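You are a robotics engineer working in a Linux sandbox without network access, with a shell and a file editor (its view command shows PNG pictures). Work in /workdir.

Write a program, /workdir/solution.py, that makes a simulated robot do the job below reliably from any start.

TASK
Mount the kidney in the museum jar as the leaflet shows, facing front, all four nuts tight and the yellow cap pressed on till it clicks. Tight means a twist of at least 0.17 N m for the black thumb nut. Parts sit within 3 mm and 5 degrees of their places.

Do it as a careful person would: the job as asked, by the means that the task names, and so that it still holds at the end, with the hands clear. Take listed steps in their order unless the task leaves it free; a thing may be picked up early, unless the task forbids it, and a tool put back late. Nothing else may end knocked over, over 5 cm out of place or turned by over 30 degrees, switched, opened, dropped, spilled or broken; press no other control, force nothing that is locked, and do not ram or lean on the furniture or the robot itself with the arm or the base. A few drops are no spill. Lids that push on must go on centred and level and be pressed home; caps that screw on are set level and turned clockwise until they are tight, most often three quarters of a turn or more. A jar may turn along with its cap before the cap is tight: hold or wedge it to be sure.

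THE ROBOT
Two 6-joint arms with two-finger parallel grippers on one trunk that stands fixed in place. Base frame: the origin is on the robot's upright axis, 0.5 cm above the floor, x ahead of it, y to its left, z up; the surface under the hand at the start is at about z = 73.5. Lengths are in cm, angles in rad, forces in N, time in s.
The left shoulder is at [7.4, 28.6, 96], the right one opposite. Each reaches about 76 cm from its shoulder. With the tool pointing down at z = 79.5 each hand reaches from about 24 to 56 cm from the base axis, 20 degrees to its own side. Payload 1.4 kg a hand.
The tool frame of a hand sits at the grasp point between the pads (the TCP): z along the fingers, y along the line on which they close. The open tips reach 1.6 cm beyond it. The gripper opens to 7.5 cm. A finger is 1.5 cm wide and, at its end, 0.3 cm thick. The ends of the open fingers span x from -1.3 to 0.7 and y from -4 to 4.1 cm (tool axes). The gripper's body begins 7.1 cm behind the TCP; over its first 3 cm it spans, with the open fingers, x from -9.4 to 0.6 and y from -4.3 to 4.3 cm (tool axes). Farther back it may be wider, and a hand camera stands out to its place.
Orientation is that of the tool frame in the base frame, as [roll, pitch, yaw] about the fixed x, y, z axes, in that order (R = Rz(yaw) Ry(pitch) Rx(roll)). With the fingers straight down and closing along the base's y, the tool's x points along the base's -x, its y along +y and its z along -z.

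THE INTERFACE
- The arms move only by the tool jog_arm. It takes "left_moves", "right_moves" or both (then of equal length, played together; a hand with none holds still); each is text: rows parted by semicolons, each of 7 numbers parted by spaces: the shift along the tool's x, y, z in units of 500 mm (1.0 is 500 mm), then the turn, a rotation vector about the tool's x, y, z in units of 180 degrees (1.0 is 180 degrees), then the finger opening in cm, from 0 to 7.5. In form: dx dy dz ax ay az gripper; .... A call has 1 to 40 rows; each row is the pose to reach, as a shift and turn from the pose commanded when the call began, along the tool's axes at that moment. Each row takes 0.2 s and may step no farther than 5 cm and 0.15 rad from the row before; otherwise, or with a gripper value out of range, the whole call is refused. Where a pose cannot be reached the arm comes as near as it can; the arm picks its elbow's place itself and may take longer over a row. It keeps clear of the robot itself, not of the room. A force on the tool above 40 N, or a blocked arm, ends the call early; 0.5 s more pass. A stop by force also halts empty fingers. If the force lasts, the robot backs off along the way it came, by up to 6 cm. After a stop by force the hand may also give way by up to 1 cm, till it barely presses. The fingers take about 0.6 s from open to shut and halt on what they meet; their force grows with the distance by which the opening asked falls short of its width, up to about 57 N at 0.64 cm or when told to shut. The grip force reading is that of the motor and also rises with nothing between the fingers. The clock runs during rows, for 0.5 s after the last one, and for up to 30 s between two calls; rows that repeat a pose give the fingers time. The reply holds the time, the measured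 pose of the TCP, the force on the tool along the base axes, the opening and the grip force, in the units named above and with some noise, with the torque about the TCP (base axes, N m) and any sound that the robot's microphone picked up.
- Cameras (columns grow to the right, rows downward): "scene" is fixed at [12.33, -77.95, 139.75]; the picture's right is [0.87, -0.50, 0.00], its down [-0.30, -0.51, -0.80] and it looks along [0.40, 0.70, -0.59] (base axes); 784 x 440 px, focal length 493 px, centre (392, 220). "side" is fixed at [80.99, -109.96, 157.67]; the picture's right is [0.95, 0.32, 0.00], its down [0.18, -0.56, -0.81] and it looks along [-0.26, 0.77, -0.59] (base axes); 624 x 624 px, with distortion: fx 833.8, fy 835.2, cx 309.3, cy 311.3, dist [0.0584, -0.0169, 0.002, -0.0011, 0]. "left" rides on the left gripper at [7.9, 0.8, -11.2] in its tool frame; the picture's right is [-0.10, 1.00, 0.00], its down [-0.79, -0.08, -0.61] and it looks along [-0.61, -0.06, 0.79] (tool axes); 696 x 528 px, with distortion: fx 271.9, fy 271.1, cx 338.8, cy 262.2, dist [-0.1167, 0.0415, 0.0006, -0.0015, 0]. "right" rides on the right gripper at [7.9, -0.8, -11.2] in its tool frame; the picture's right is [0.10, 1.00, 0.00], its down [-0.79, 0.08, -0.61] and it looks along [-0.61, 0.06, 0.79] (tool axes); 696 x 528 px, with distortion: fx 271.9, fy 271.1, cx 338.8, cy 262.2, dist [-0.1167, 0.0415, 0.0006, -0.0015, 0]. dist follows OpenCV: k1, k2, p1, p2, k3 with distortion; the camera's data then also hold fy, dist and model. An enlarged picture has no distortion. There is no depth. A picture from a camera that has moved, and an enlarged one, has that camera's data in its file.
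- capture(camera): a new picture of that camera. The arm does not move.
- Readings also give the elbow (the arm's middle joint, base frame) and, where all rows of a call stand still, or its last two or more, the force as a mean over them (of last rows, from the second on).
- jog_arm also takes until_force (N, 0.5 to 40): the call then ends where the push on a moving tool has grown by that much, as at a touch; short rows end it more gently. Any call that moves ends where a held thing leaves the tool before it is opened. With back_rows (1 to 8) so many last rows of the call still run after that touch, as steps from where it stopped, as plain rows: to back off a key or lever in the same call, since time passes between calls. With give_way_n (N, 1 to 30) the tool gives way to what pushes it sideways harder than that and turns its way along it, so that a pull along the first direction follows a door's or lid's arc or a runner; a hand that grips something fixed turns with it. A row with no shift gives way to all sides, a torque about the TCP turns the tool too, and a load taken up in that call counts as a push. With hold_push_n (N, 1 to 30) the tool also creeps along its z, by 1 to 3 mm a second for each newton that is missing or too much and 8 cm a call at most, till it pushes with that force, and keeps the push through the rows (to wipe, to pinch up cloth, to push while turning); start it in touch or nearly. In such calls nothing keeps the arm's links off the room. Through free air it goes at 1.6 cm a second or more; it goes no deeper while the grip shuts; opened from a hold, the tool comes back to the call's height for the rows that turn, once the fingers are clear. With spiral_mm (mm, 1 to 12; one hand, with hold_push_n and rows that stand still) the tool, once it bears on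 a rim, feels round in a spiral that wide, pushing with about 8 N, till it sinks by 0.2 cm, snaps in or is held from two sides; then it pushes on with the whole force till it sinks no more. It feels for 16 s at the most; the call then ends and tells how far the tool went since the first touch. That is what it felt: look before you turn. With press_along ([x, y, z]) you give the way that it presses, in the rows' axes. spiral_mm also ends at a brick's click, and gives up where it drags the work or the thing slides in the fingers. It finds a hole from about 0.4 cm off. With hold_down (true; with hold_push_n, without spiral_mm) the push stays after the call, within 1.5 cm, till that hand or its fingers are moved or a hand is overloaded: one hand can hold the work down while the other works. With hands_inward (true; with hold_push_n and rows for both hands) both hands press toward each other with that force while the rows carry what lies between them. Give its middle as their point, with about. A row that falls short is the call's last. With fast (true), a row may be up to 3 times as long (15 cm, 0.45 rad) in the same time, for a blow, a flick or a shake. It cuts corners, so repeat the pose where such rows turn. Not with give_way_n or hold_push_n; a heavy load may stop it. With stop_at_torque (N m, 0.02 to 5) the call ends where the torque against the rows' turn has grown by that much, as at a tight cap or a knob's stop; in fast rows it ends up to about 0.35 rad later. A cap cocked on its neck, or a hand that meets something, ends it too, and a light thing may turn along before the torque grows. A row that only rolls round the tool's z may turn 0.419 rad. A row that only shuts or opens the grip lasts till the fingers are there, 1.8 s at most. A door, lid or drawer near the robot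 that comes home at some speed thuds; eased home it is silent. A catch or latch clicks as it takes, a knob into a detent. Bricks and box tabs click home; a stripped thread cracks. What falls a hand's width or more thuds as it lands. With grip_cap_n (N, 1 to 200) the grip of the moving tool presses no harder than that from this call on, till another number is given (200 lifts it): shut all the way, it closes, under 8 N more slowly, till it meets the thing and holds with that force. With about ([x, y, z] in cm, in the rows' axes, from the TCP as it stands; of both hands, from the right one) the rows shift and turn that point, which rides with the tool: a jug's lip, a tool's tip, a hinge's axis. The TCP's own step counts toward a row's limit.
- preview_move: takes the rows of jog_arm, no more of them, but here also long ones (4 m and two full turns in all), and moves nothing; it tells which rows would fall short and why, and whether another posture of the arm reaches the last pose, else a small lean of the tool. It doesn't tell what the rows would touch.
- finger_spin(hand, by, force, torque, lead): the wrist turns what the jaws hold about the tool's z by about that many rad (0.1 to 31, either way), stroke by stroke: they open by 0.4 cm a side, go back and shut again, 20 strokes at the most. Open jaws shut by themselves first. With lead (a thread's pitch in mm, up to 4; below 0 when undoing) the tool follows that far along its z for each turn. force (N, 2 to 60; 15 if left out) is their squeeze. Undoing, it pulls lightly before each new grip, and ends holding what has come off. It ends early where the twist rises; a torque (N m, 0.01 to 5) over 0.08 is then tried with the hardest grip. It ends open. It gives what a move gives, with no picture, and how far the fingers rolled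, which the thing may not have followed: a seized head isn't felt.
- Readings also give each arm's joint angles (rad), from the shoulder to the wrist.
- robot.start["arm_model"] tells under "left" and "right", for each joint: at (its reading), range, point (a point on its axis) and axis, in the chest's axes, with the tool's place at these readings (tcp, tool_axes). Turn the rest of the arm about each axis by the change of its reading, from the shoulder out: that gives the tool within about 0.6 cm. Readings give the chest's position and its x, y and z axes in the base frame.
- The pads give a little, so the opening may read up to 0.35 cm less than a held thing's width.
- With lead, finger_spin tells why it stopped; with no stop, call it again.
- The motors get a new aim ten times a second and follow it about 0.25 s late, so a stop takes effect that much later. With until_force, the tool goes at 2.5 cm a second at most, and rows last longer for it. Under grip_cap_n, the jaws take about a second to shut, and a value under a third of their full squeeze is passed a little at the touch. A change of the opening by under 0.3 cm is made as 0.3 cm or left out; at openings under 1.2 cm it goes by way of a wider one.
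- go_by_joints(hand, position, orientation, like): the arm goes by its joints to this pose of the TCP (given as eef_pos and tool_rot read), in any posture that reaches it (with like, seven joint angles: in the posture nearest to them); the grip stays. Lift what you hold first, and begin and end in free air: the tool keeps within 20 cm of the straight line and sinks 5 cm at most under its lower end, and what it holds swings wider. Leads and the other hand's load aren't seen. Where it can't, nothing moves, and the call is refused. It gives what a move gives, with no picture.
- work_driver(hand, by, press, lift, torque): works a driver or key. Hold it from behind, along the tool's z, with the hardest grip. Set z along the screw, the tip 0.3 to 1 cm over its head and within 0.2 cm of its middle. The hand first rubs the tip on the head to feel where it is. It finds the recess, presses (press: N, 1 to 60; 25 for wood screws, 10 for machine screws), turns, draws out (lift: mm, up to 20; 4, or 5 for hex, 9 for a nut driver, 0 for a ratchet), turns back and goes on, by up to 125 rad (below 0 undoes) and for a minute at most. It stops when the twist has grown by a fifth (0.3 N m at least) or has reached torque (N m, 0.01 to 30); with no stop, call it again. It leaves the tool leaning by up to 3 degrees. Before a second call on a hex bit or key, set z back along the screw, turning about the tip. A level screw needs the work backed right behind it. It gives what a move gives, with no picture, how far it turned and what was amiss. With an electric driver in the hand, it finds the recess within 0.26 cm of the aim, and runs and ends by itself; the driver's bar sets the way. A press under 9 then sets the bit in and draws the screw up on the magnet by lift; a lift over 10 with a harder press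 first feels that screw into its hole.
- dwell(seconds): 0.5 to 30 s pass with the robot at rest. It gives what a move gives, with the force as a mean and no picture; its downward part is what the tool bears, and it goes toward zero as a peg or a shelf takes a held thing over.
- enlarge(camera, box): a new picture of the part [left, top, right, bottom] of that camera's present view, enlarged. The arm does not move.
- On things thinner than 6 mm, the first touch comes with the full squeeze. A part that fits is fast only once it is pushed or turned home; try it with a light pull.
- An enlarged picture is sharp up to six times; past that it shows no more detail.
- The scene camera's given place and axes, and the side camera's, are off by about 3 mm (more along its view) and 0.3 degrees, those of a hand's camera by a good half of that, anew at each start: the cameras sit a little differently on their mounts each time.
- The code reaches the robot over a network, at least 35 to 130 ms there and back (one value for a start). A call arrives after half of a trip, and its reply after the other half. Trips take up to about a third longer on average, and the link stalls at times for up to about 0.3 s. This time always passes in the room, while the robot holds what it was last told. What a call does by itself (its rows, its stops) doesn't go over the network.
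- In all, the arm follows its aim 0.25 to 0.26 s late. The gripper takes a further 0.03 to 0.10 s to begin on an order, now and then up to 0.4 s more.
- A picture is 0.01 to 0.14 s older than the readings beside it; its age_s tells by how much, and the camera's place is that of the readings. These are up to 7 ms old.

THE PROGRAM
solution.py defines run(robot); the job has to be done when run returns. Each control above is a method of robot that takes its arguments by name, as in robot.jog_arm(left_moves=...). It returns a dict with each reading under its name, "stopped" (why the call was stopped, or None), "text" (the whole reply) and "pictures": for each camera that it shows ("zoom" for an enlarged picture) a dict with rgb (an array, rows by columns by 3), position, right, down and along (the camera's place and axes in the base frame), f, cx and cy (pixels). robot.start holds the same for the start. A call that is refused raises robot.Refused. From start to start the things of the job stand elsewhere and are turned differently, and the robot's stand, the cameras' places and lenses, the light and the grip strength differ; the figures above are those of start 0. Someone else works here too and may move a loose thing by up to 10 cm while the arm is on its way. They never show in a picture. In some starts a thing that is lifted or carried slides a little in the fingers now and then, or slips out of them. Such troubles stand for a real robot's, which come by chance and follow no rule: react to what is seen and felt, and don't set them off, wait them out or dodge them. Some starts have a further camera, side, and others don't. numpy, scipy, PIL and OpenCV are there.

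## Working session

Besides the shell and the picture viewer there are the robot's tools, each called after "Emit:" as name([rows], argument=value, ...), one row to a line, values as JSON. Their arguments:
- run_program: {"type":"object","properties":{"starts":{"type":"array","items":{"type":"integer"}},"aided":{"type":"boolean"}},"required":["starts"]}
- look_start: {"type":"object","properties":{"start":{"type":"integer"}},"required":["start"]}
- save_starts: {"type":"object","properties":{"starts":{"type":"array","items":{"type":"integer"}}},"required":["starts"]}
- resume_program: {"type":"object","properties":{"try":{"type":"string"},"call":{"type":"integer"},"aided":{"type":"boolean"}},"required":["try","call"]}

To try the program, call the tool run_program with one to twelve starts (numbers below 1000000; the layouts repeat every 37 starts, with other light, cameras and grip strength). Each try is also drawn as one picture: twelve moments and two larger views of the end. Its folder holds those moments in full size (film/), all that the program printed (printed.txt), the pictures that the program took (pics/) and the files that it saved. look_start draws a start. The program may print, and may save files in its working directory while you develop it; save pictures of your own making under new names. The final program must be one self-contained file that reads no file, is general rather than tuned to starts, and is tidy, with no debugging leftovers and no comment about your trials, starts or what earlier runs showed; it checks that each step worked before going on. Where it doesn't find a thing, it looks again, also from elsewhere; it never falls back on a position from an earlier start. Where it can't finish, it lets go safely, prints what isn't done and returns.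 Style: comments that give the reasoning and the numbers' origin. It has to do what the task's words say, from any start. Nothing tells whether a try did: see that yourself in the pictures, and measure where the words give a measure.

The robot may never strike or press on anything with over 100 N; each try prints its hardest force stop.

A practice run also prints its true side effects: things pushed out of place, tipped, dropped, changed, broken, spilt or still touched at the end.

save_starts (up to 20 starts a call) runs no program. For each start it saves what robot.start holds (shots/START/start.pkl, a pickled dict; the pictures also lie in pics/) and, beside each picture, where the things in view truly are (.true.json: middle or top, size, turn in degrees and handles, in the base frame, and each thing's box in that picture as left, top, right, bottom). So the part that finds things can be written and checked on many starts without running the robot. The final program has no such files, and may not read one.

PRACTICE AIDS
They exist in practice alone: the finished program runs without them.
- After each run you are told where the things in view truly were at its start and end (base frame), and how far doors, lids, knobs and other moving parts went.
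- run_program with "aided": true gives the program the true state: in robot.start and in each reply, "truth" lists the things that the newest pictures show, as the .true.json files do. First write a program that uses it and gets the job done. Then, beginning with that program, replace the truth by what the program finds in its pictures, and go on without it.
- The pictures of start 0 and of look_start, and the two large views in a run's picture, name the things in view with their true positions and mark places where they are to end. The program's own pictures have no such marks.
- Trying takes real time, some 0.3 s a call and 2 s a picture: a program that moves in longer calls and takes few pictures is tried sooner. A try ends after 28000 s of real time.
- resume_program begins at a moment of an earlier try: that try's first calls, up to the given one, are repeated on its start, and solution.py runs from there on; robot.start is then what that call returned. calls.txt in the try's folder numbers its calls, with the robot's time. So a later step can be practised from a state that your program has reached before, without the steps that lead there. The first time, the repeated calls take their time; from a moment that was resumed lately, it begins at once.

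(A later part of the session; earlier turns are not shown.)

```bash
cd /workdir && wc p/*.py && cat p/1_base.py p/2_shapes.py
```

```text
   159    802   5600 p/1_base.py
   247   1520  11351 p/2_shapes.py
   465   3108  24791 p/3_vision.py
   199   1314  10909 p/4_arms.py
   270   1799  14963 p/5_bench.py
   242   1622  13528 p/6_hands.py
   162   1126   9074 p/7_slide.py
   383   2144  19713 p/8_job.py
   145    735   6003 p/9_dev.py
  2272  14170 115932 total
"""Mount the kidney in the museum jar, in the order of the leaflet.

HEADER
"""
import re
from contextlib import suppress
from dataclasses import dataclass, replace
from functools import lru_cache

import cv2
import numpy as np
from scipy.linalg import block_diag
from scipy.spatial import ConvexHull
from scipy.spatial.distance import cdist
from scipy.spatial.transform import Rotation

DEG = np.pi / 180


class Trouble(Exception):
    """A step did not work out."""


class Slipped(Trouble):
    """The fingers lost their hold on something."""


# ---------------------------------------------------------------------------
# Poses are 4 x 4 matrices. These helpers broadcast over arrays of them.
# ---------------------------------------------------------------------------

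def shift(x=0.0, y=0.0, z=0.0):
    p = np.stack(np.broadcast_arrays(x, y, z), -1)
    T = np.tile(np.eye(4), p.shape[:-1] + (1, 1))
    T[..., :3, 3] = p
    return T


def turn(axis, angle):
    i, j = {"x": (1, 2), "y": (2, 0), "z": (0, 1)}[axis]
    T = np.tile(np.eye(4), np.shape(angle) + (1, 1))
    T[..., i, i] = T[..., j, j] = np.cos(angle)
    T[..., j, i] = np.sin(angle)
    T[..., i, j] = -np.sin(angle)
    return T


inv = np.linalg.inv


def apply(T, points):
    """Points (n x 3) carried by a pose, or by each of several poses."""
    return np.asarray(points, float) @ np.swapaxes(T[..., :3, :3], -1, -2) + T[..., None, :3, 3]


def nudge(T, step):
    """T after a shift and a rotation vector, both in its own axes."""
    D = shift(*step[:3])
    D[:3, :3] = Rotation.from_rotvec(step[3:]).as_matrix()
    return T @ D


def gap(A, B):
    """The step that nudges A into B."""
    D = inv(A) @ B
    return np.r_[D[:3, 3], Rotation.from_matrix(D[:3, :3]).as_rotvec()]


def norm(v):
    return np.linalg.norm(v, axis=-1)


def unit(v):
    return np.asarray(v, float) / np.maximum(norm(v), 1e-12)[..., None]


def yaw_of(T):
    return np.arctan2(T[..., 1, 0], T[..., 0, 0])


def wrap(angle):
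    return (angle + np.pi) % (2 * np.pi) - np.pi


def grid(*values):
    """All combinations of the given values, one to a row."""
    return np.stack(np.meshgrid(*values, indexing="ij"), -1).reshape(-1, len(values)).astype(float)


# ---------------------------------------------------------------------------
# Kinematics. Lengths and limits are those of robot.start["arm_model"], with
# each joint counted from the posture in which the upper arm stands upright and
# the forearm and the hand point straight ahead.
# ---------------------------------------------------------------------------

SHOULDERS = {"left": shift(6, 30, 96), "right": shift(6, -30, 96)}
JOINTS = [("z", (0, 0, 0)), ("y", (2, 0, 0)), ("y", (0, 0, 26.4)),
          ("y", (24.5, 0, 6)), ("z", (7.4, 0, 0)), ("x", (0, 0, 0))]
WRIST_TO_TOOL = shift(16.63, 0, -4.4) @ turn("y", np.pi / 2)
LOWEST = np.array([-2.5, -1.535, -1.3, -1.535, -1.535, -2.059])      # the elbow stays just short of straight
HIGHEST = np.array([2.5, 2.059, 1.483, 1.535, 1.535, 2.059])
PAD = (-0.05, 0.0, 1.0)    # the middle of a fingertip's gripping face, in tool axes
PAD_HEIGHT = 0.78          # how far the tip's lowest corner lies under it, at 25 to 55 degrees of lean


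def links(q):
    """The frames of the six joints and of the tool, seen from the shoulder."""
    T, frames = np.eye(4), []
    for i, (axis, offset) in enumerate(JOINTS):
        T = T @ shift(*offset) @ turn(axis, q[..., i])
        frames.append(T)
    return frames + [T @ WRIST_TO_TOOL]


def forward(q):
    return links(q)[-1]


def inverse(T):
    """Joint angles (elbow up) for tool poses seen from the shoulder, and the reach left over."""
    W = T @ inv(WRIST_TO_TOOL)
    swing = np.arctan2(W[..., 1, 3], W[..., 0, 3])
    W = turn("z", -swing) @ W
    pitch = np.arctan2(-W[..., 2, 0], W[..., 0, 0])
    out = W[..., 0, 3] - 2 - 7.4 * np.cos(pitch)
    up = W[..., 2, 3] + 7.4 * np.sin(pitch)
    upper, fore, span = 26.4, np.hypot(24.5, 6), np.hypot(out, up)
    bend = np.arccos(np.clip((span ** 2 - upper ** 2 - fore ** 2) / (2 * upper * fore), -1, 1))
    shoulder = np.arctan2(out, up) - np.arctan2(fore * np.sin(bend), upper + fore * np.cos(bend))
    elbow = bend - np.arctan2(24.5, 6)
    q = np.stack([swing, shoulder, elbow, pitch - shoulder - elbow,
                  np.arcsin(np.clip(W[..., 1, 0], -1, 1)), np.arctan2(-W[..., 1, 2], W[..., 1, 1])], -1)
    return q, upper + fore - span


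def jacobian(q, point=(0, 0, 0)):
    """How a point of the tool shifts and turns (shoulder axes) with each joint."""
    *frames, tool = links(q)
    axes = np.array([F[:3, "xyz".index(axis)] for F, (axis, _) in zip(frames, JOINTS)])
    levers = apply(tool, [point]) - [F[:3, 3] for F in frames]
    return np.vstack([np.cross(axes, levers).T, axes.T])


def weight_torques(q):
    """What the arm's own weight puts on each joint (N m), from rough masses of its links."""
    frames = links(q)
    p = [F[..., :3, 3] / 100 for F in frames]
    masses = [(1, 1.2, (p[1] + p[2]) / 2), (2, 0.9, (p[2] + p[3]) / 2),
              (3, 0.8, 0.3 * p[3] + 0.7 * p[4]), (5, 0.8, p[5] + 0.08 * frames[5][..., :3, 0])]
    return np.stack([sum((np.cross(at - p[j], [0, 0, -9.8 * kg]) * frames[j][..., :3, "xyz".index(axis)]).sum(-1)
                         for link, kg, at in masses if link >= j)
                     for j, (axis, _) in enumerate(JOINTS)], -1)


def leaning(heading, lean):
    """A tool with its pads at the origin, closing level, leant from straight down toward a heading."""
    return turn("z", heading) @ turn("y", np.pi - lean) @ inv(shift(*PAD))


# ---------------------------------------------------------------------------
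# Shapes. Sizes in cm, measured on close-up pictures from several sides. Each
# thing has its origin under its middle, x along its long side and z up; the
# jar's label and the kidney face -y.
# ---------------------------------------------------------------------------

# How an outline shows: the change of colour from outside to inside (zeros: any
# change), and the grey levels a pixel at which it counts as clear.
LOOKS = {"dark": ([-1 / 3] * 3, 3.0), "bright": ([1 / 3] * 3, 3.0), "red": ([1, -0.5, -0.5], 5.0),
         "blue": ([-0.8, -0.2, 1], 3.0), "yellow": ([0.5, 0.5, -1], 5.0), "wood": ([1, 0, -0.7], 3.0),
         "plain": ([0, 0, 0], 2.5), "steel": ([0, 0, 0], 5.0), "glass": ([0, 0, 0], 1.3)}

STUDS = np.array([[-6.8, 3.9], [6.8, -3.9], [6.8, 3.9], [-6.8, -3.9]])   # crosswise, as nuts are tightened
STUD_TOP = 16.73
JAR_FLOOR = 2.2
FLANGE_TOP = 14.0
FRONT_GROOVE, REAR_GROOVE = 0.355, 1.955      # y of their middles; they are 0.62 wide
SHEET_HEIGHT = 11.2
GASKET_THICKNESS, LID_THICKNESS = 0.4, 0.8
LID_TOP = FLANGE_TOP + GASKET_THICKNESS + LID_THICKNESS
NECK_TOP = 2.8
REST_HEIGHT = 1.4
NUT_HEIGHT, NUT_WIDTH = 1.4, 2.5
THREAD_START, PITCH = 0.48, 0.08              # a nut slides down its stud to this height over the lid; M5
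CAP_HEIGHT = 1.6
CAP_DEPTH, CAP_SNAP = 1.28, 0.12              # how far the cap goes over the neck, and the last of that under force


def both(half):
    return -half, half


def lathe(profile, x=0.0, y=0.0, n=32):
    """Points on upright circles, given as (radius, z)."""
    a = np.arange(n) * 2 * np.pi / n
    return np.vstack([np.c_[x + r * np.cos(a), y + r * np.sin(a), np.full(n, z)] for r, z in profile])


def rectangle(half_x, half_y, z):
    return grid(both(half_x), both(half_y), [z])[[0, 1, 3, 2]]


class Shape:
    """Edges to look for, solids that hide what lies behind them, and boxes to keep clear of."""

    def __init__(self):
        self.edges = np.zeros((0, 18))
        self.solids = []
        self.boxes = np.zeros((0, 3, 2))
        self.points = np.zeros((0, 3))

    def add(self, edges, look, weight, crease):
        """Edges are (end, end, normal, normal). Facets of a round side make no crease."""
        tint, level = LOOKS[look]
        rows = [np.r_[a, b, m, n, tint, level, weight, crease * (np.dot(m, n) < 0.6)] for a, b, m, n in edges]
        self.edges = np.vstack([self.edges, rows])

    def convex(self, points, look=None, weight=1.0, crease=0.0, solid=True, above=-np.inf):
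        """A convex part. Edges no higher than `above` are left out: shadows blur them."""
        hull = ConvexHull(points)
        planes = hull.equations
        if solid:
            self.solids.append(np.unique(planes.round(5), axis=0))
        if look:
            edges = [(*points[np.delete(hull.simplices[i], k)], planes[i, :3], planes[j, :3])
                     for i, neighbours in enumerate(hull.neighbors) for k, j in enumerate(neighbours)
                     if j > i and planes[i, :3] @ planes[j, :3] < 0.99999]
            self.add([e for e in edges if max(e[0][2], e[1][2]) > above + 1e-3], look, weight, crease)

    def opening(self, rim, look, weight=1.0, crease=1.0):
        """The rim of a hole in a top face."""
        edges = []
        for a, b in zip(rim, np.roll(rim, -1, 0)):
            wall = unit(np.cross(b - a, [0, 0, 1]))
            edges.append((a, b, [0, 0, 1], wall * np.sign(wall @ (rim.mean(0) - a))))
        self.add(edges, look, weight, crease)

    def distance(self, points):
        """From each point to the nearest solid, or a little less."""
        return np.min([(points @ planes[:, :3].T + planes[:, 3]).max(-1) for planes in self.solids], 0)

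    def box(self, x, y, z):
        """Room that the thing takes up. Returns the corners; points every 1.5 cm mark the box's edges."""
        self.boxes = np.vstack([self.boxes, [np.sort([x, y, z])]])
        points = grid(*[np.linspace(a, b, int(abs(b - a) / 1.5) + 2) for a, b in (x, y, z)])
        on_faces = sum(np.isin(points[:, i], ends) for i, ends in enumerate((x, y, z)))
        self.points = np.vstack([self.points, points[on_faces >= 2]])
        return grid(x, y, z)


def jar_shape():
    s = Shape()
    s.box(both(9), both(6.5), (0, 1.52))
    s.box(both(5.8), both(3.4), (1.52, FLANGE_TOP))
    s.convex(np.vstack([grid(both(9), both(6.38), (0.12, 1.4)), grid(both(8.88), both(6.5), (0.12, 1.4)),
                        grid(both(8.88), both(6.38), (0, 1.52))]), "dark", above=0.12)
    s.convex(s.box(both(8.2), both(5.3), (13.2, FLANGE_TOP)), "glass", 0.7, 0.5, solid=False)
    for x in (-5.2, -4.6), (4.6, 5.2):
        for a, b in (-0.46, 0.04), (0.67, 1.64), (2.27, 2.8):
            s.convex(np.vstack([grid(x, (a, b), (JAR_FLOOR, 13.1)), grid(x, (a + 0.2, b - 0.2), [13.71])]),
                     "plain", 0.6, 0.5)
    for x, y in STUDS:
        s.box((x - 0.25, x + 0.25), (y - 0.25, y + 0.25), (FLANGE_TOP, STUD_TOP))
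        s.convex(lathe([(0.25, FLANGE_TOP), (0.25, STUD_TOP - 0.17), (0.14, STUD_TOP)], x, y, 16), "steel", 1.5)
    return s


def holder_shape():
    s = Shape()
    s.convex(s.box(both(7), both(6), (0, 0.78)), "wood", crease=0.5, above=0)
    for x in (-6.38, -3.62), (3.62, 6.38):
        for y in (-4.0, -2.73), (-2.06, -0.83), (2.0, 3.28), (3.94, 5.18):
            s.convex(s.box(x, y, (0.78, 3.38)), "steel", 0.5, 1.0, above=0.78)
    return s


def plate_shape():
    s = Shape()
    s.convex(s.box(both(5.1), both(0.22), (0, SHEET_HEIGHT)), "blue", crease=0.3)
    return s


def mount_shape():
    s = Shape()
    s.convex(s.box(both(5.1), both(0.23), (0, SHEET_HEIGHT)), "glass", crease=0.6, solid=False)
    for x, depth, z in [((-2.9, 1.2), 0.95, (3.2, 8.2)), ((-2.6, 1.2), 1.35, (2.4, 9)), ((-2.2, 0.8), 2.05, (1.5, 9.7)),
                        ((-1.6, 0.8), 1.4, (1, 10.15)), ((1, 3.05), 1.05, (1, 5)), ((1, 3.6), 1.2, (5, 7.3))]:
        s.box(x, (-depth, -0.23), z)        # the kidney, then its ureter and its vessels
    # The kidney is a low dome on this outline (x, z). It is known less well than the glass.
    outline = np.array([(-3, 5.6), (-2.92, 7.4), (-2.5, 9), (-1.5, 10), (-0.45, 10.22), (0.5, 10), (1.05, 9.2),
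                        (1, 2), (0.55, 1.25), (-0.4, 0.98), (-1.5, 1.2), (-2.45, 2.2), (-2.92, 3.8)])
    middle = np.array([-1, 5.6])
    s.convex(np.vstack([np.insert(middle + (outline - middle) * scale, 1, y, axis=1) for y, scale in
                        ((-0.23, 1), (-0.9, (0.97, 0.98)), (-1.6, (0.7, 0.9)), (-2.05, (0.25, 0.7)))]), "red", 0.3)
    return s


def gasket_shape():
    s = Shape()
    z = (0, GASKET_THICKNESS)
    s.convex(s.box(both(8.2), both(5.3), z), "red", crease=0.3, solid=False)
    s.opening(rectangle(5.19, 2.8, GASKET_THICKNESS), "red", crease=0.3)
    for side in -1, 1:
        s.convex(grid(both(8.2), (2.8 * side, 5.3 * side), z))
        s.convex(grid((5.19 * side, 8.2 * side), both(5.3), z))
    for x, y in STUDS:
        s.opening(lathe([(0.3, GASKET_THICKNESS)], x, y), "red", 2.0)
    return s


def rest_shape():
    s = Shape()
    s.box(both(3.6), both(1.2), (0, 0.8))
    for x in (-5, -3.6), (3.6, 5):
        s.convex(s.box(x, both(6.2), (0, REST_HEIGHT)))
    return s


def lid_shape():
    s = Shape()
    s.convex(s.box(both(8.2), both(5.3), (0, LID_THICKNESS)), "glass", crease=0.7, solid=False)
    s.box(both(1), both(1), (LID_THICKNESS, NECK_TOP))
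    s.convex(lathe([(1.0, LID_THICKNESS), (1.0, NECK_TOP)]), "steel", 2.0, 1.0)
    s.opening(lathe([(0.58, NECK_TOP)]), "steel", 2.0)
    for x, y in STUDS:
        s.opening(lathe([(0.32, LID_THICKNESS)], x, y), "glass")
    return s


def nut_shape():
    s = Shape()
    s.box(both(1.1), both(1.1), (0, NUT_HEIGHT))
    s.convex(lathe([(0.75, 0), (0.75, 0.45)]), "dark", 0.7)
    s.convex(lathe([(1.17, 0.42), (1.28, 0.52), (1.28, 1.2), (1.17, 1.3)]), "dark", 0.5)
    s.convex(lathe([(1.17, 1.3), (1.17, NUT_HEIGHT)]), "plain", 1.0, 1.0, above=1.3)      # its top shines grey
    s.opening(lathe([(0.275, NUT_HEIGHT)]), "bright", 2.0)
    return s


def cap_shape():
    s = Shape()
    s.box(both(1.2), both(1.2), (0, CAP_HEIGHT))
    s.convex(lathe([(1.35, 0), (1.35, 1.5), (1.25, CAP_HEIGHT)]), "yellow")
    return s


# A finger from its tip to its root: tool z, the x of its two edges, and its thickness.
FINGER = np.array([(1.6, -0.55, 0.45, 0.22), (0, -1.75, 0.65, 0.48), (-1, -2.45, 0.67, 0.65), (-3, -3.9, 0.75, 1.33),
                   (-4.4, -5.3, 0.85, 1.85), (-5.7, -9.3, 1.0, 2.4), (-9, -9.4, 1.0, 2.4)])


def finger_outline(opening):
    """The fingertips as the hand's own camera sees them: the mean over many mountings of the camera."""
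    s = Shape()
    path = np.array([(-2.39, 0, -0.94), (-1.74, 0, 0.08), (-0.49, 0, 1.44), (0.47, 0.02, 1.47), (0.61, 0.23, 1.45),
                     (0.64, 0.46, 0.03), (0.66, 0.69, -1.34), (0.72, 1.31, -3.01)]) + [-0.04, opening / 2, -0.02]
    for side in -1, 1:
        for a, b in zip(path * [1, side, 1], path[1:] * [1, side, 1]):
            to_eye = unit([7.9, 0, -11.2] - a)
            out = 0.1 * side * unit(np.cross(to_eye, b - a))
            s.add([(a, b, out + to_eye, out - to_eye)], "dark", 1, 0)
    return s


@lru_cache
def hand_shape(opening):
    """What of a hand hides things, with 1 mm to spare."""
    s = Shape()
    for side in -1, 1:
        for part in FINGER[:3], FINGER[2:5], FINGER[4:]:
            s.convex(np.vstack([grid((a - 0.1, b + 0.1), side * (opening / 2 + np.array([-0.1, t + 0.1])), [z + 0.1])
                                for z, a, b, t in part]))
    s.convex(grid((-9.4, 0.8), both(4.6), (-6.3, -10.1)))
    s.convex(grid((-8, -1.2), both(3.3), (-10, -24)))
    s.convex(grid((-1.2, 7), both(1.2), (-11.8, -13)))
    s.convex(grid((6.9, 10.1), both(2), (-10.7, -13.9)))
    return s


@lru_cache
def hand_balls(opening):
    """A hand as balls (x, y, z, radius): points on the fingers, then body, motor and camera."""
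    balls = []
    for z in 1.6, 1.0, 0.4, -0.3, -1, -1.8, -2.6, -3.5, -4.4, -5.1, -5.7, -7.3, -9:
        a, b, thickness = (np.interp(-z, -FINGER[:, 0], FINGER[:, i]) for i in (1, 2, 3))
        y = opening / 2 + np.array([0, thickness])
        balls.append(grid(np.linspace(a, b, min(int(b - a) + 2, 6)), np.r_[y, -y], [z], [0]))
    return np.vstack(balls + [grid((-7.8, -4.4, -1), (-2.7, 0, 2.7), [-8.6], [1.8]),
                              grid((-8.8, -6, -2.8, 0), both(3.7), [-7.7], [0.8]),
                              grid([-4.4], [0], (-11.5, -15), [3.4]), CAMERA_BALLS])


# The camera and its bracket on the tool, the wrist on the fourth joint and the forearm on the third, as balls.
CAMERA_BALLS = np.array([(1.5, 0, -12, 1), (3, 0, -12, 1), (5, 0, -12, 1), (8.3, 0, -12, 2)])
WRIST_BALLS = np.array([(0, 0, 0, 4.2), (3.7, 0, 1.5, 4), (7.4, 0, 0, 3.5), (7.4, 0, 3, 4), (7.4, 0, 6.5, 4)])
FOREARM_BALLS = np.array([(0, 0, 0, 5.5)] + [(x, 0, 6, 4) for x in (4, 8, 12, 16, 20)])


def arm_shape(q):
    """What of an arm hides things, seen from its shoulder: upper arm, forearm and wrist."""
    s, frames = Shape(), links(q)
    s.convex(apply(frames[1], grid(both(4.5), both(4.5), (-4, 31))))
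    s.convex(apply(frames[2], grid((-2, 27), both(4), (0, 10))))
    s.convex(apply(frames[3], grid((-3.5, 11), both(4), (-3.5, 10))))
    return s
```

```bash
cd /workdir && cat p/4_arms.py
```

```text
# ---------------------------------------------------------------------------
# Cameras and arms.
# ---------------------------------------------------------------------------

class Camera(Frame):
    def __init__(self, robot, belief, name, parent, parent_as_read, spread):
        self.robot, self.name, self.lens = robot, name, robot.start["pictures"][name]
        T = shift(*self.lens["position"])
        T[:3, :3] = Rotation.from_matrix(np.array([self.lens[k] for k in ("right", "down", "along")]).T).as_matrix()
        super().__init__(belief, inv(parent_as_read) @ T, parent, spread)
        self.size = np.array(self.lens["rgb"].shape[1::-1])

    def pixels(self, seen):
        """Where points given in the camera's axes fall in its plain, distorted picture."""
        flat = (seen[..., :2] / np.maximum(seen[..., 2:], 0.1)).clip(-3, 3)
        k1, k2 = self.lens.get("dist", (0, 0))[:2]
        r2 = (flat ** 2).sum(-1, keepdims=True)
        return flat * (1 + k1 * r2 + k2 * r2 ** 2) * self.lens["f"] + [self.lens["cx"], self.lens["cy"]]

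    def sees(self, points):
        pixels = self.pixels(apply(inv(self.pose), points))
        return (pixels > 3).all(1) & (pixels < self.size - 3).all(1) & ~self.belief.hidden(self.pose[:3, 3], points)

    def look(self, points=None, margin=1.0):
        """A picture, enlarged as far as it still holds these points with a margin in cm."""
        box = np.r_[0, 0, self.size]
        if points is not None:
            seen = apply(inv(self.pose), points)
            pixels = self.pixels(np.vstack([seen + [m, m, 0] for m in both(margin)])).clip(0, self.size)
            low, high = pixels.min(0), pixels.max(0)
            size = self.size * np.clip(((high - low) / self.size).max(), 1 / 6, 1)
            corner = np.clip((low + high - size) / 2, 0, self.size - size)
            box = np.r_[corner, corner + size]
        reply = self.robot.enlarge(camera=self.name, box=box.round().astype(int).tolist())
        return View(reply["pictures"]["zoom"], self)


def row_length(A, B):
    """The size of a step from A to B in cm, such that a row's 0.15 rad count as much as its 5 cm."""
    D = inv(A) @ B
    return np.maximum(norm(D[..., :3, 3]), 5 / 0.15 * Rotation.from_matrix(D[..., :3, :3]).magnitude())


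class Arm:
    """One arm. Motion is planned in joint readings and sent as rows of tool poses."""

    FRICTION = np.array([2.8, 5.7, 2.2, 3.8, 3.7, 3.3]) * 1e-3      # how far a joint stops short, measured (rad)
    STIFFNESS = np.array([80, 80, 80, 10, 10, 10]) * 100.0          # measured, N cm per rad
    TREMOR = 0.06                                                   # how far a move ends off by chance, measured (cm)
    MOST_TRIM = np.array([0, 0.05, 0.05, 0.08, 0.08, 0.05])         # what about 5 N at the fingers take (rad)

    def __init__(self, robot, belief, side, on_reply):
        self.robot, self.side, self.on_reply = robot, side, on_reply
        self.outward = 1 if side == "left" else -1
        self.shoulder = Frame(belief, SHOULDERS[side], None, [0.9, 0.5, 0.6, 0.015, 0.02, 0.015])
        self.tool = Tool(belief, self.shoulder)
        self.take(robot.start)
        self.camera = Camera(robot, belief, side, self.tool, SHOULDERS[side] @ forward(self.q),
                             [0.17, 0.17, 0.25, 0.004, 0.004, 0.004])
        self.opening = 7.5
        self.told = self.q              # the posture last commanded
        self.trim = np.zeros(6)         # what has to be added to a command to make up for a load
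        self.held = None

    def take(self, reply):
        """Take in new readings. The TCP reads finer than the joints do, so it refines them."""
        r, mirror = reply[self.side + "_joint angles"], -self.outward
        q = np.array([mirror * r[0], r[1], r[3] - np.pi / 2, r[4], mirror * (np.pi / 2 - r[5]), mirror * r[6]])
        J = jacobian(q)[:3]
        miss = reply[self.side + "_eef_pos"] - (SHOULDERS[self.side] @ forward(q))[:3, 3]
        self.tool.read(q + J.T @ np.linalg.solve(J @ J.T + np.eye(3) * (0.008 / 0.0006) ** 2, miss))
        self.shoulder.shape = arm_shape(self.q)
        self.force, self.torque = (np.array(reply[self.side + key]) for key in ("_force", "_ft_torque"))
        self.width = max(float(reply[self.side + "_width"]), 0)
        self.tool.shape = hand_shape(round(self.width, 1))

    def find_fingers(self):
        """Learn how the camera sits on the hand from where it shows the fingertips."""
        hand, self.tool.shape, self.tool.placed = self.tool.shape, finger_outline(self.width), False
        view = self.camera.look(apply(self.pose, self.tool.shape.edges[:, :3]))
        self.tool.belief.observe([view], [self.tool])
        self.tool.shape, self.tool.placed = hand, True

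    @property
    def q(self):
        return self.tool.readings

    @property
    def pose(self):
        return self.tool.pose

    def pose_at(self, q):
        return self.shoulder.pose @ forward(q + self.tool.error(q))

    def solve(self, T):
        """The readings at which the true tool is at T, and the ease of that posture:
        the cm of reach or the tenths of a rad to a joint's limit, whichever is less."""
        true, reach = inverse(inv(self.shoulder.pose) @ T)
        q = true - self.tool.error(true)
        q = true - self.tool.error(q)
        reach = np.minimum(reach, inverse(forward(q))[1])
        limits = np.minimum(np.minimum(q, true) - LOWEST, HIGHEST - np.maximum(q, true)).min(-1)
        return q, np.minimum(10 * limits, reach)

    def balls(self, q, opening=None, load=True):
        """The arm at these postures as balls: their middles and their radii."""
        frames = [self.shoulder.pose @ F for F in links(q + self.tool.error(q))]
        hand = hand_balls(round(self.width if opening is None else opening, 1))
        if self.held and load:
            hand = np.vstack([hand, np.pad(apply(self.held.value, self.held.shape.points), ((0, 0), (0, 1)))])
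        parts = [(frames[6], hand), (frames[3], WRIST_BALLS), (frames[2], FOREARM_BALLS)]
        return np.concatenate([apply(F, b[:, :3]) for F, b in parts], -2), np.concatenate([b[:, 3] for _, b in parts])

    def play(self, postures, openings=None, **options):
        """Send postures as rows, in as many calls as it takes. Returns the last reply."""
        postures = np.array(postures)
        openings = np.full(len(postures), self.opening) if openings is None else openings
        done = 0
        while done < len(postures):
            steps = np.array([gap(forward(self.told), T) for T in forward(postures[done:done + 40])])
            # A rotation vector wraps round at half a turn.
            steps = steps[np.maximum.accumulate(norm(steps[:, 3:])) < 2.8]
            rows = np.c_[steps[:, :3] / 50, steps[:, 3:] / np.pi, openings[done:done + len(steps)]]
            options[self.side + "_moves"] = "; ".join(" ".join(f"{v:.6f}" for v in row) for row in rows)
            reply = self.robot.jog_arm(**options)
            done += len(steps)
            self.told, self.opening = postures[done - 1], openings[done - 1]
            self.on_reply(reply)
            if reply["stopped"]:
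                self.told = self.q + self.trim
                kind = Slipped if "left the tool" in reply["stopped"] else Trouble
                raise kind(f"the {self.side} arm {reply['stopped']}")
        return reply

    def follow(self, corners, pace=4.0):
        """Go through postures, at most `pace` cm a row, starting and ending gently."""
        corners = np.vstack([self.told, np.atleast_2d(corners) + self.trim])
        fine = np.vstack([np.linspace(a, b, 12) for a, b in zip(corners, corners[1:])])
        T = forward(fine)
        along = np.r_[0, np.cumsum(np.maximum(row_length(T[:-1], T[1:]), 25 * np.abs(np.diff(fine, axis=0)).max(1)))]
        n = int(along[-1] / pace + 2.5)
        strides = np.minimum(np.minimum(np.arange(n), np.arange(n)[::-1]) * 0.4 + 0.4, 1)
        at = np.cumsum(strides) / strides.sum() * along[-1]
        self.play(np.array([np.interp(at, along, joint) for joint in fine.T]).T, fast=pace > 4.8)

    def line(self, T, start=None):
        """Poses about 1 cm apart on the straight way to T."""
        start = self.pose if start is None else start
        step = gap(start, T)
        n = int(max(norm(step[:3]), 20 * norm(step[3:]))) + 1
        return np.array([nudge(start, step * (i + 1) / n) for i in range(n)])

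    def glide(self, T, pace=1.5):
        """Straight to T."""
        q, ease = self.solve(self.line(T))
        if ease.min() < 0.02:
            raise Trouble(f"the {self.side} arm can't reach there")
        onward = np.tanh((q - np.vstack([self.q, q[:-1]])) / 0.001)
        self.follow(q + self.FRICTION * onward, pace)

    def back_off(self, T):
        """Slowly toward T, as far as the joints allow."""
        self.follow(np.vstack([self.q, self.solve(self.line(T))[0]]).clip(LOWEST, HIGHEST), 1.0)

    def kick(self, T, force=(0, 0, 0)):
        """A fine step to T, with the pads bearing on what they touch with a force (N). Friction holds
        each joint back, so it is told to go a little too far, then eased. Returns what they fell short by."""
        q, ease = self.solve(T)
        if ease < 0.02:
            raise Trouble(f"the {self.side} arm can't reach there")
        aim, way = q + self.wind_up(q, force), np.tanh(((q - self.q) / 0.0011) ** 3)
        if row_length(forward(self.told), forward(aim + self.trim)) > 4:
            self.follow(aim)
        self.play([aim + self.trim + extra * self.FRICTION * way for extra in (1.6, 0.5)])
        return q - self.q

    def wind_up(self, q, force):
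        """The joints act as springs: how far each has to be told beyond its place for a force at the pads."""
        return jacobian(q, PAD)[:3].T @ force / self.STIFFNESS

    def settle(self, T, points=(PAD,), within=0.06, tries=8):
        """In free air, bring points of the tool close to where they are at T. Their height matters less."""
        step = gap(self.pose, T)
        if norm(step[:3]) > 0.7 or norm(step[3:]) > 0.04:
            self.glide(T)
        for _ in range(tries):
            miss = (apply(T, points) - apply(self.pose, points)) * [1, 1, 0.5]
            if norm(miss).max() < within and norm(gap(self.pose, T)[3:]) < within / 5:
                break
            # What a joint falls short by, beyond friction and tremor, tells how far the load pulls it.
            lag = self.kick(T)
            chance = self.FRICTION + self.TREMOR * norm(inv(jacobian(self.q))[:, :3])
            self.trim = (self.trim + 0.8 * lag - 0.6 * lag.clip(-chance, chance)).clip(-self.MOST_TRIM, self.MOST_TRIM)

    def fingers(self, opening, force=None):
        """Set the opening; with a force, shut on something no harder than that."""
        self.play([self.told] * 2, [opening] * 2, **({"grip_cap_n": force} if force else {}))
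```

```bash
cd /workdir && cat p/5_bench.py
```

```text
# ---------------------------------------------------------------------------
# The bench: both arms, the things, and the ways between them.
# ---------------------------------------------------------------------------

def box_distance(points, boxes):
    """From each point to the nearest of some boxes; below zero inside one."""
    beyond = np.abs(points[..., None, :] - boxes.mean(2)) - (boxes[:, :, 1] - boxes[:, :, 0]) / 2
    return (norm(beyond.clip(0, None)) + beyond.max(-1).clip(None, 0)).min(-1)


def found(fits):
    """Whether the fits of a thing in several views, best first, show that it is where it is believed to be."""
    return len(fits) > 0 and (fits[0] > 0.7 or np.mean(fits[:2]) > 0.55)


class Bench:
    AMPLE = 6.0        # clearances aren't worked out beyond this

    def __init__(self, robot):
        self.robot = robot
        self.belief = belief = Belief()
        self.table = Frame(belief, shift(z=73.8), None, [0, 0, 0.9, 0, 0, 0])
        self.scene = Camera(robot, belief, "scene", None, np.eye(4), [0.3, 0.3, 0.5, 0.005, 0.005, 0.005])
        self.arms = self.left, self.right = [Arm(robot, belief, side, self.on_reply) for side in ("left", "right")]
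        self.jar = Thing(belief, "jar", jar_shape())
        self.holder = Thing(belief, "holder", holder_shape())
        self.plate = Thing(belief, "blue plate", plate_shape())
        self.mount = Thing(belief, "kidney mount", mount_shape())
        self.gasket = Thing(belief, "gasket", gasket_shape())
        self.rest = Thing(belief, "gasket rest", rest_shape())
        self.lid = Thing(belief, "lid", lid_shape())
        self.cap = Thing(belief, "cap", cap_shape())
        self.nuts = [Thing(belief, "nut", nut_shape()) for _ in STUDS]
        self.things = [f for f in belief.frames if isinstance(f, Thing)]
        # The two sheets stand loosely in the holder's slots.
        self.plate.put(self.holder, shift(0, 3.6, 0.78), [0.2, 0.07, 0, 0.02, 0, 0.008])
        self.mount.put(self.holder, shift(0, -2.37, 0.78) @ turn("x", 0.025), [0.2, 0.07, 0, 0.025, 0, 0.008])
        self.heard = ""

    def on_reply(self, reply):
        for arm in self.arms:
            arm.take(reply)
        self.heard += reply["text"]

    def other(self, arm):
        return self.right if arm is self.left else self.left

    def family(self, thing):
        """A thing and what rides on it."""
        return [t for t in self.things if t.known and thing in t.chain()]

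    def group(self, thing):
        """The family of the thing that bears this one, or else its own."""
        return self.family(thing.parent if thing.parent in self.things else thing)

    # -- Room to move -------------------------------------------------------

    def room(self, arm, q, opening=None, ignoring=(), load=True):
        """For each posture, the clearance from the table, the things and the other arm."""
        middles, radii = arm.balls(q, opening, load)
        clear = np.full(middles.shape[:-1], self.AMPLE) + radii
        # Ignoring the table excuses only the fingers and their load, which are points.
        clear = np.minimum(clear, middles[..., 2] - self.table.pose[2, 3] + 9 * (radii == 0) * (self.table in ignoring))
        for thing in self.things:
            if thing.known and thing not in ignoring and thing is not arm.held:
                local, boxes = apply(inv(thing.pose), middles), thing.shape.boxes
                bounds = np.array([np.c_[boxes.min((0, 2)), boxes.max((0, 2))]])
                near = box_distance(local, bounds) < clear
                clear[near] = np.minimum(clear[near], box_distance(local[near], boxes))
        clear = (clear - radii).min(-1)
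        other = self.other(arm)
        return clear if other in ignoring else np.minimum(clear, self.apart(arm, q, other.q))

    def apart(self, arm, q, others):
        """The clearance between the arms, less the 3 cm that the robot wants between its own parts."""
        sets = []
        for a, postures in (arm, q), (self.other(arm), np.atleast_2d(others)):
            middles, radii = a.balls(postures, 7.5, load=False)
            keep = (radii > 0) | (np.arange(len(radii)) % 11 == 0)
            sets.append((middles[..., keep, :], radii[keep]))
        (mine, radii), (theirs, their_radii) = sets
        distance = cdist(mine.reshape(-1, 3), theirs.reshape(-1, 3)) - np.tile(their_radii, len(theirs))
        return (distance.min(1).reshape(mine.shape[:-1]) - radii).min(-1) - 3

    def route(self, arm, goal):
        """A short way to a posture that keeps 2 cm clear: straight, else by raised or drawn-in
        postures, else by paths that branch out at random from both ends."""
        def detours(q, scatter):
            T = arm.pose_at(q)
            inward, back = unit((arm.shoulder.pose - T)[:2, 3]), -unit(T[:2, 2])
            poses = [nudge(shift(*aside, up) @ T, scatter * self.belief.random.normal(size=6) * np.repeat([1, 0.08], 3))
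                     for aside in ((0, 0), 3 * back, 7 * inward, 16 * inward) for up in (0, 5, 11, 18, 26)]
            postures, ease = arm.solve(np.array(poses[1:]))
            return [p for p in postures[ease > 0.3] if self.room(arm, p) > 2] + [self.parking(arm)]

        def length(a, b):
            return np.abs(a - b) @ [40, 40, 30, 15, 12, 5]      # about the lever of each joint

        def free(a, b):
            key = a.tobytes() + b.tobytes()
            if key not in tried:
                along = np.linspace(0, 1, int(length(a, b) / 2.5) + 3)
                clear = self.room(arm, a + along[:, None] * (b - a))
                # Near an end that is itself close to something, it is enough not to come closer.
                needed = np.minimum(clear[0] + along * length(a, b) / 16, clear[-1] + (1 - along) * length(a, b) / 16)
                tried[key] = (clear > np.minimum(needed - 0.3, 2)).all()
            return tried[key]

        def open_path(path):
            return all(map(free, path, path[1:]))

        tried, starts, ends = {}, [[arm.q]], [[goal]]
        for scatter in [0] + [3] * 7:
            for paths in starts, ends:
                paths[:] = filter(open_path, paths)
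                path = paths[self.belief.random.integers(len(paths))]
                paths += [path + [q] for q in detours(path[-1], scatter)]
            ways = sorted(((a + b[::-1], a, b) for a in starts for b in ends), key=lambda w: sum(map(length, w[0], w[0][1:])))
            budget = len(tried) + 200
            for way, a, b in ways:
                if len(tried) < budget and open_path(a) and open_path(b) and free(a[-1], b[-1]):
                    return way[1:]
        return None

    def travel(self, arm, T, later=()):
        """Through free air to T. The other arm makes way for that and for the poses that come later."""
        postures, ease = arm.solve(np.array([T, *later]))
        if ease[0] < 0.02:
            raise Trouble(f"the {arm.side} arm can't reach there")
        other = self.other(arm)
        way = self.apart(arm, postures, other.q).min() > 2 and self.route(arm, postures[0])
        if not way:
            self.park(other)
            way = self.route(arm, postures[0])
        if not way:
            raise Trouble(f"there is no clear way for the {arm.side} arm")
        arm.follow(way, 2.5 if arm.held else 4.0)

    def parking(self, arm):
        T = shift(31, 42 * arm.outward, 105) @ leaning(25 * DEG * arm.outward, 35 * DEG)
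        return inverse(inv(SHOULDERS[arm.side]) @ T)[0]

    def park(self, arm):
        """Out of the way. Rows are relative, so this also ties the command to a known pose again."""
        q = self.parking(arm)
        if np.abs(q - arm.told).max() > 1e-6:
            way = self.route(arm, q)
            if not way:
                raise Trouble(f"there is no clear way for the {arm.side} arm")
            arm.follow(way)
            T = SHOULDERS[arm.side] @ forward(q)
            self.on_reply(self.robot.go_by_joints(hand=arm.side, position=T[:3, 3].tolist(),
                                                  orientation=Rotation.from_matrix(T[:3, :3]).as_euler("xyz").tolist()))
            arm.told, arm.trim = q, np.zeros(6)

    # -- Looking ------------------------------------------------------------

    def watch(self, arm, points, across=None, later=(), slope=35 * DEG):
        """Bring an arm's camera to see these points from near by, down at about that slope, and if it
        can be, square to the direction `across`. It keeps clear of the other arm's later poses."""
        middle, size = points.mean(0), norm(np.ptp(points, axis=0))
        nearest = max(21, 1.4 * size)
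        heading, dip, distance, skew = grid(np.arange(-130, 131, 10) * DEG, np.arange(12, 76, 9) * DEG,
                                            nearest + np.array([0, 4, 9, 15, 23]), np.array([-28, 0, 28]) * DEG).T
        sight = np.c_[np.cos(heading) * np.cos(dip), np.sin(heading) * np.cos(dip), -np.sin(dip)]
        eyes = middle - sight * distance[:, None]
        # The part of the picture that the hand leaves free lies round 10 degrees over the tool's z.
        T = shift(*eyes.T) @ turn("z", heading + skew) @ turn("y", 100 * DEG + dip) @ shift(*-arm.camera.value[:3, 3])
        q, ease = arm.solve(T)
        merit = -distance / 20 - 1.5 * abs(dip - slope) - 0.5 * abs(skew) - 0.2 * np.abs(q - arm.q).max(1)
        if across is not None:
            merit -= 2.5 * (unit(sight[:, :2]) @ unit(across[:2])) ** 2
        other = self.other(arm)
        taken = np.vstack([other.q, *(other.solve(T)[0] for T in later)])
        best, seen = None, 0
        arm.tool.placed = arm.shoulder.placed = False
        for i in sorted(np.flatnonzero(ease > 0.8), key=lambda i: -merit[i]):
            if seen > 60 or best and best[0] > merit[i]:
                break
            if self.apart(arm, q[i], taken) > 2.5 and self.room(arm, q[i]) > 3:
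                seen += 1
                worth = merit[i] - 3 * self.belief.hidden(eyes[i], points + 0.3 * unit(eyes[i] - points)).mean()
                best = max(best, (worth, i)) if best else (worth, i)
        arm.tool.placed = arm.shoulder.placed = True
        way = best and self.route(arm, q[best[1]])
        if way:
            arm.follow(way)
        return bool(way)

    def look(self, cameras, things, points=None):
        """Picture some things with each camera that sees them, and fit them. Returns the fits."""
        self.on_reply(self.robot.dwell(seconds=0.5))
        things = [t for t in things if t.tracked]
        if points is None:
            points = np.vstack([apply(t.pose, t.shape.points) for t in things])
        views = [c.look(points, 0.6 + 2 * max(self.belief.doubt(t, c) for t in things))
                 for c in cameras if c.sees(points + unit(c.pose[:3, 3] - points)).mean() > 0.15]
        return self.belief.observe(views, things)

    def confirm(self, wanted, cameras, points=None):
        """Make sure that things are about where they were believed to be. What stands on the
        table may have been nudged: if in doubt, look again more widely and with all cameras."""
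        things = list(dict.fromkeys(t for thing in wanted for t in self.group(thing)))
        for chosen, nudged in (cameras, 0.04), ([self.left.camera, self.right.camera, self.scene], 0.5):
            saved = self.belief.save()
            for thing in things:
                if thing.parent is self.table:
                    thing.may_slide(nudged)
            fits = self.look(chosen, things, points)
            missing = [thing.name for thing in wanted if not found(fits[thing])]
            if not missing:
                return
            self.belief.restore(saved)
        raise Trouble(f"I don't see the {missing[0]} where it should be")

    def lay(self, thing, place, yaw):
        """Suppose that a thing stands on the table about there, as it does at the start."""
        height = REST_HEIGHT if thing is self.gasket else 0
        thing.put(self.table, shift(*place[:2], height) @ turn("z", yaw), on_table(5, 0 if thing.round else 0.12))

    def find(self, thing, views):
        """Follow up the likely places in wide views with enlarged ones, till the thing's outline fits."""
        places = guesses(views, thing.name, self.table, self.jar.pose[:2, 3] if self.jar.known else (55, 8))
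        tried = []
        for camera, place, yaw in places:
            taken = [t for t in self.things if t.known
                     and box_distance(apply(inv(t.pose), [place]), t.shape.boxes) < 0.8 * thing.shape.boxes[0][1, 1]]
            if taken or any(norm(place - p) < 2 and abs(yaw - y) < 0.3 for p, y in tried) or len(tried) == 5:
                continue
            tried.append((place, yaw))
            saved = self.belief.save()
            self.lay(thing, place, yaw)
            self.belief.sight(thing, camera, place, 0.8)
            for view in views:
                same = [p for c, p, _ in places if c is view.camera is not camera
                        and norm((p - thing.pose[:3, 3])[:2]) < 3 * self.belief.doubt(thing, c)]
                if same:
                    self.belief.sight(thing, view.camera, same[0], 0.8)
            if found(self.look([view.camera for view in views], self.family(thing))[thing]):
                if thing is self.gasket and not self.rest.known:
                    self.rest.put(self.table, shift(z=-REST_HEIGHT) @ thing.value, np.zeros(6))
                return True
            self.belief.restore(saved)
        return False

    def survey(self, things):
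        """From above, with all cameras, check that things are where they were, and find those that
        aren't; if need be, look again from other places."""
        free = [arm for arm in self.arms if not arm.held]
        cameras, unchecked = [arm.camera for arm in free] + [self.scene], [t for t in things if t.known]
        for x, y, z, inward, lean in (31, 25, 110, 10, 27), (44, 24, 101, -5, 35), (40, 38, 103, 30, 35):
            for arm in free:
                T = shift(x, y * arm.outward, z) @ leaning(-inward * DEG * arm.outward, lean * DEG)
                if len(free) == 2 or self.apart(arm, arm.solve(T)[0], self.other(arm).q) > 3:
                    self.travel(arm, T)
            while unchecked:
                thing = unchecked.pop(0)
                thing.may_slide(0.4)
                thing.placed = found(self.look(cameras, self.family(thing))[thing])
            if not all(thing.known for thing in things):
                self.on_reply(self.robot.dwell(seconds=0.5))
                views = [c.look(grid((30, 50, 80), (-52, 0, 48), [self.table.pose[2, 3]])) for c in cameras]
                for thing in things:
                    if not thing.known:
                        self.find(thing, views)
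            if all(thing.known for thing in things):
                return
        raise Trouble("I can't find the " + " or the ".join(t.name for t in things if not t.known))
```

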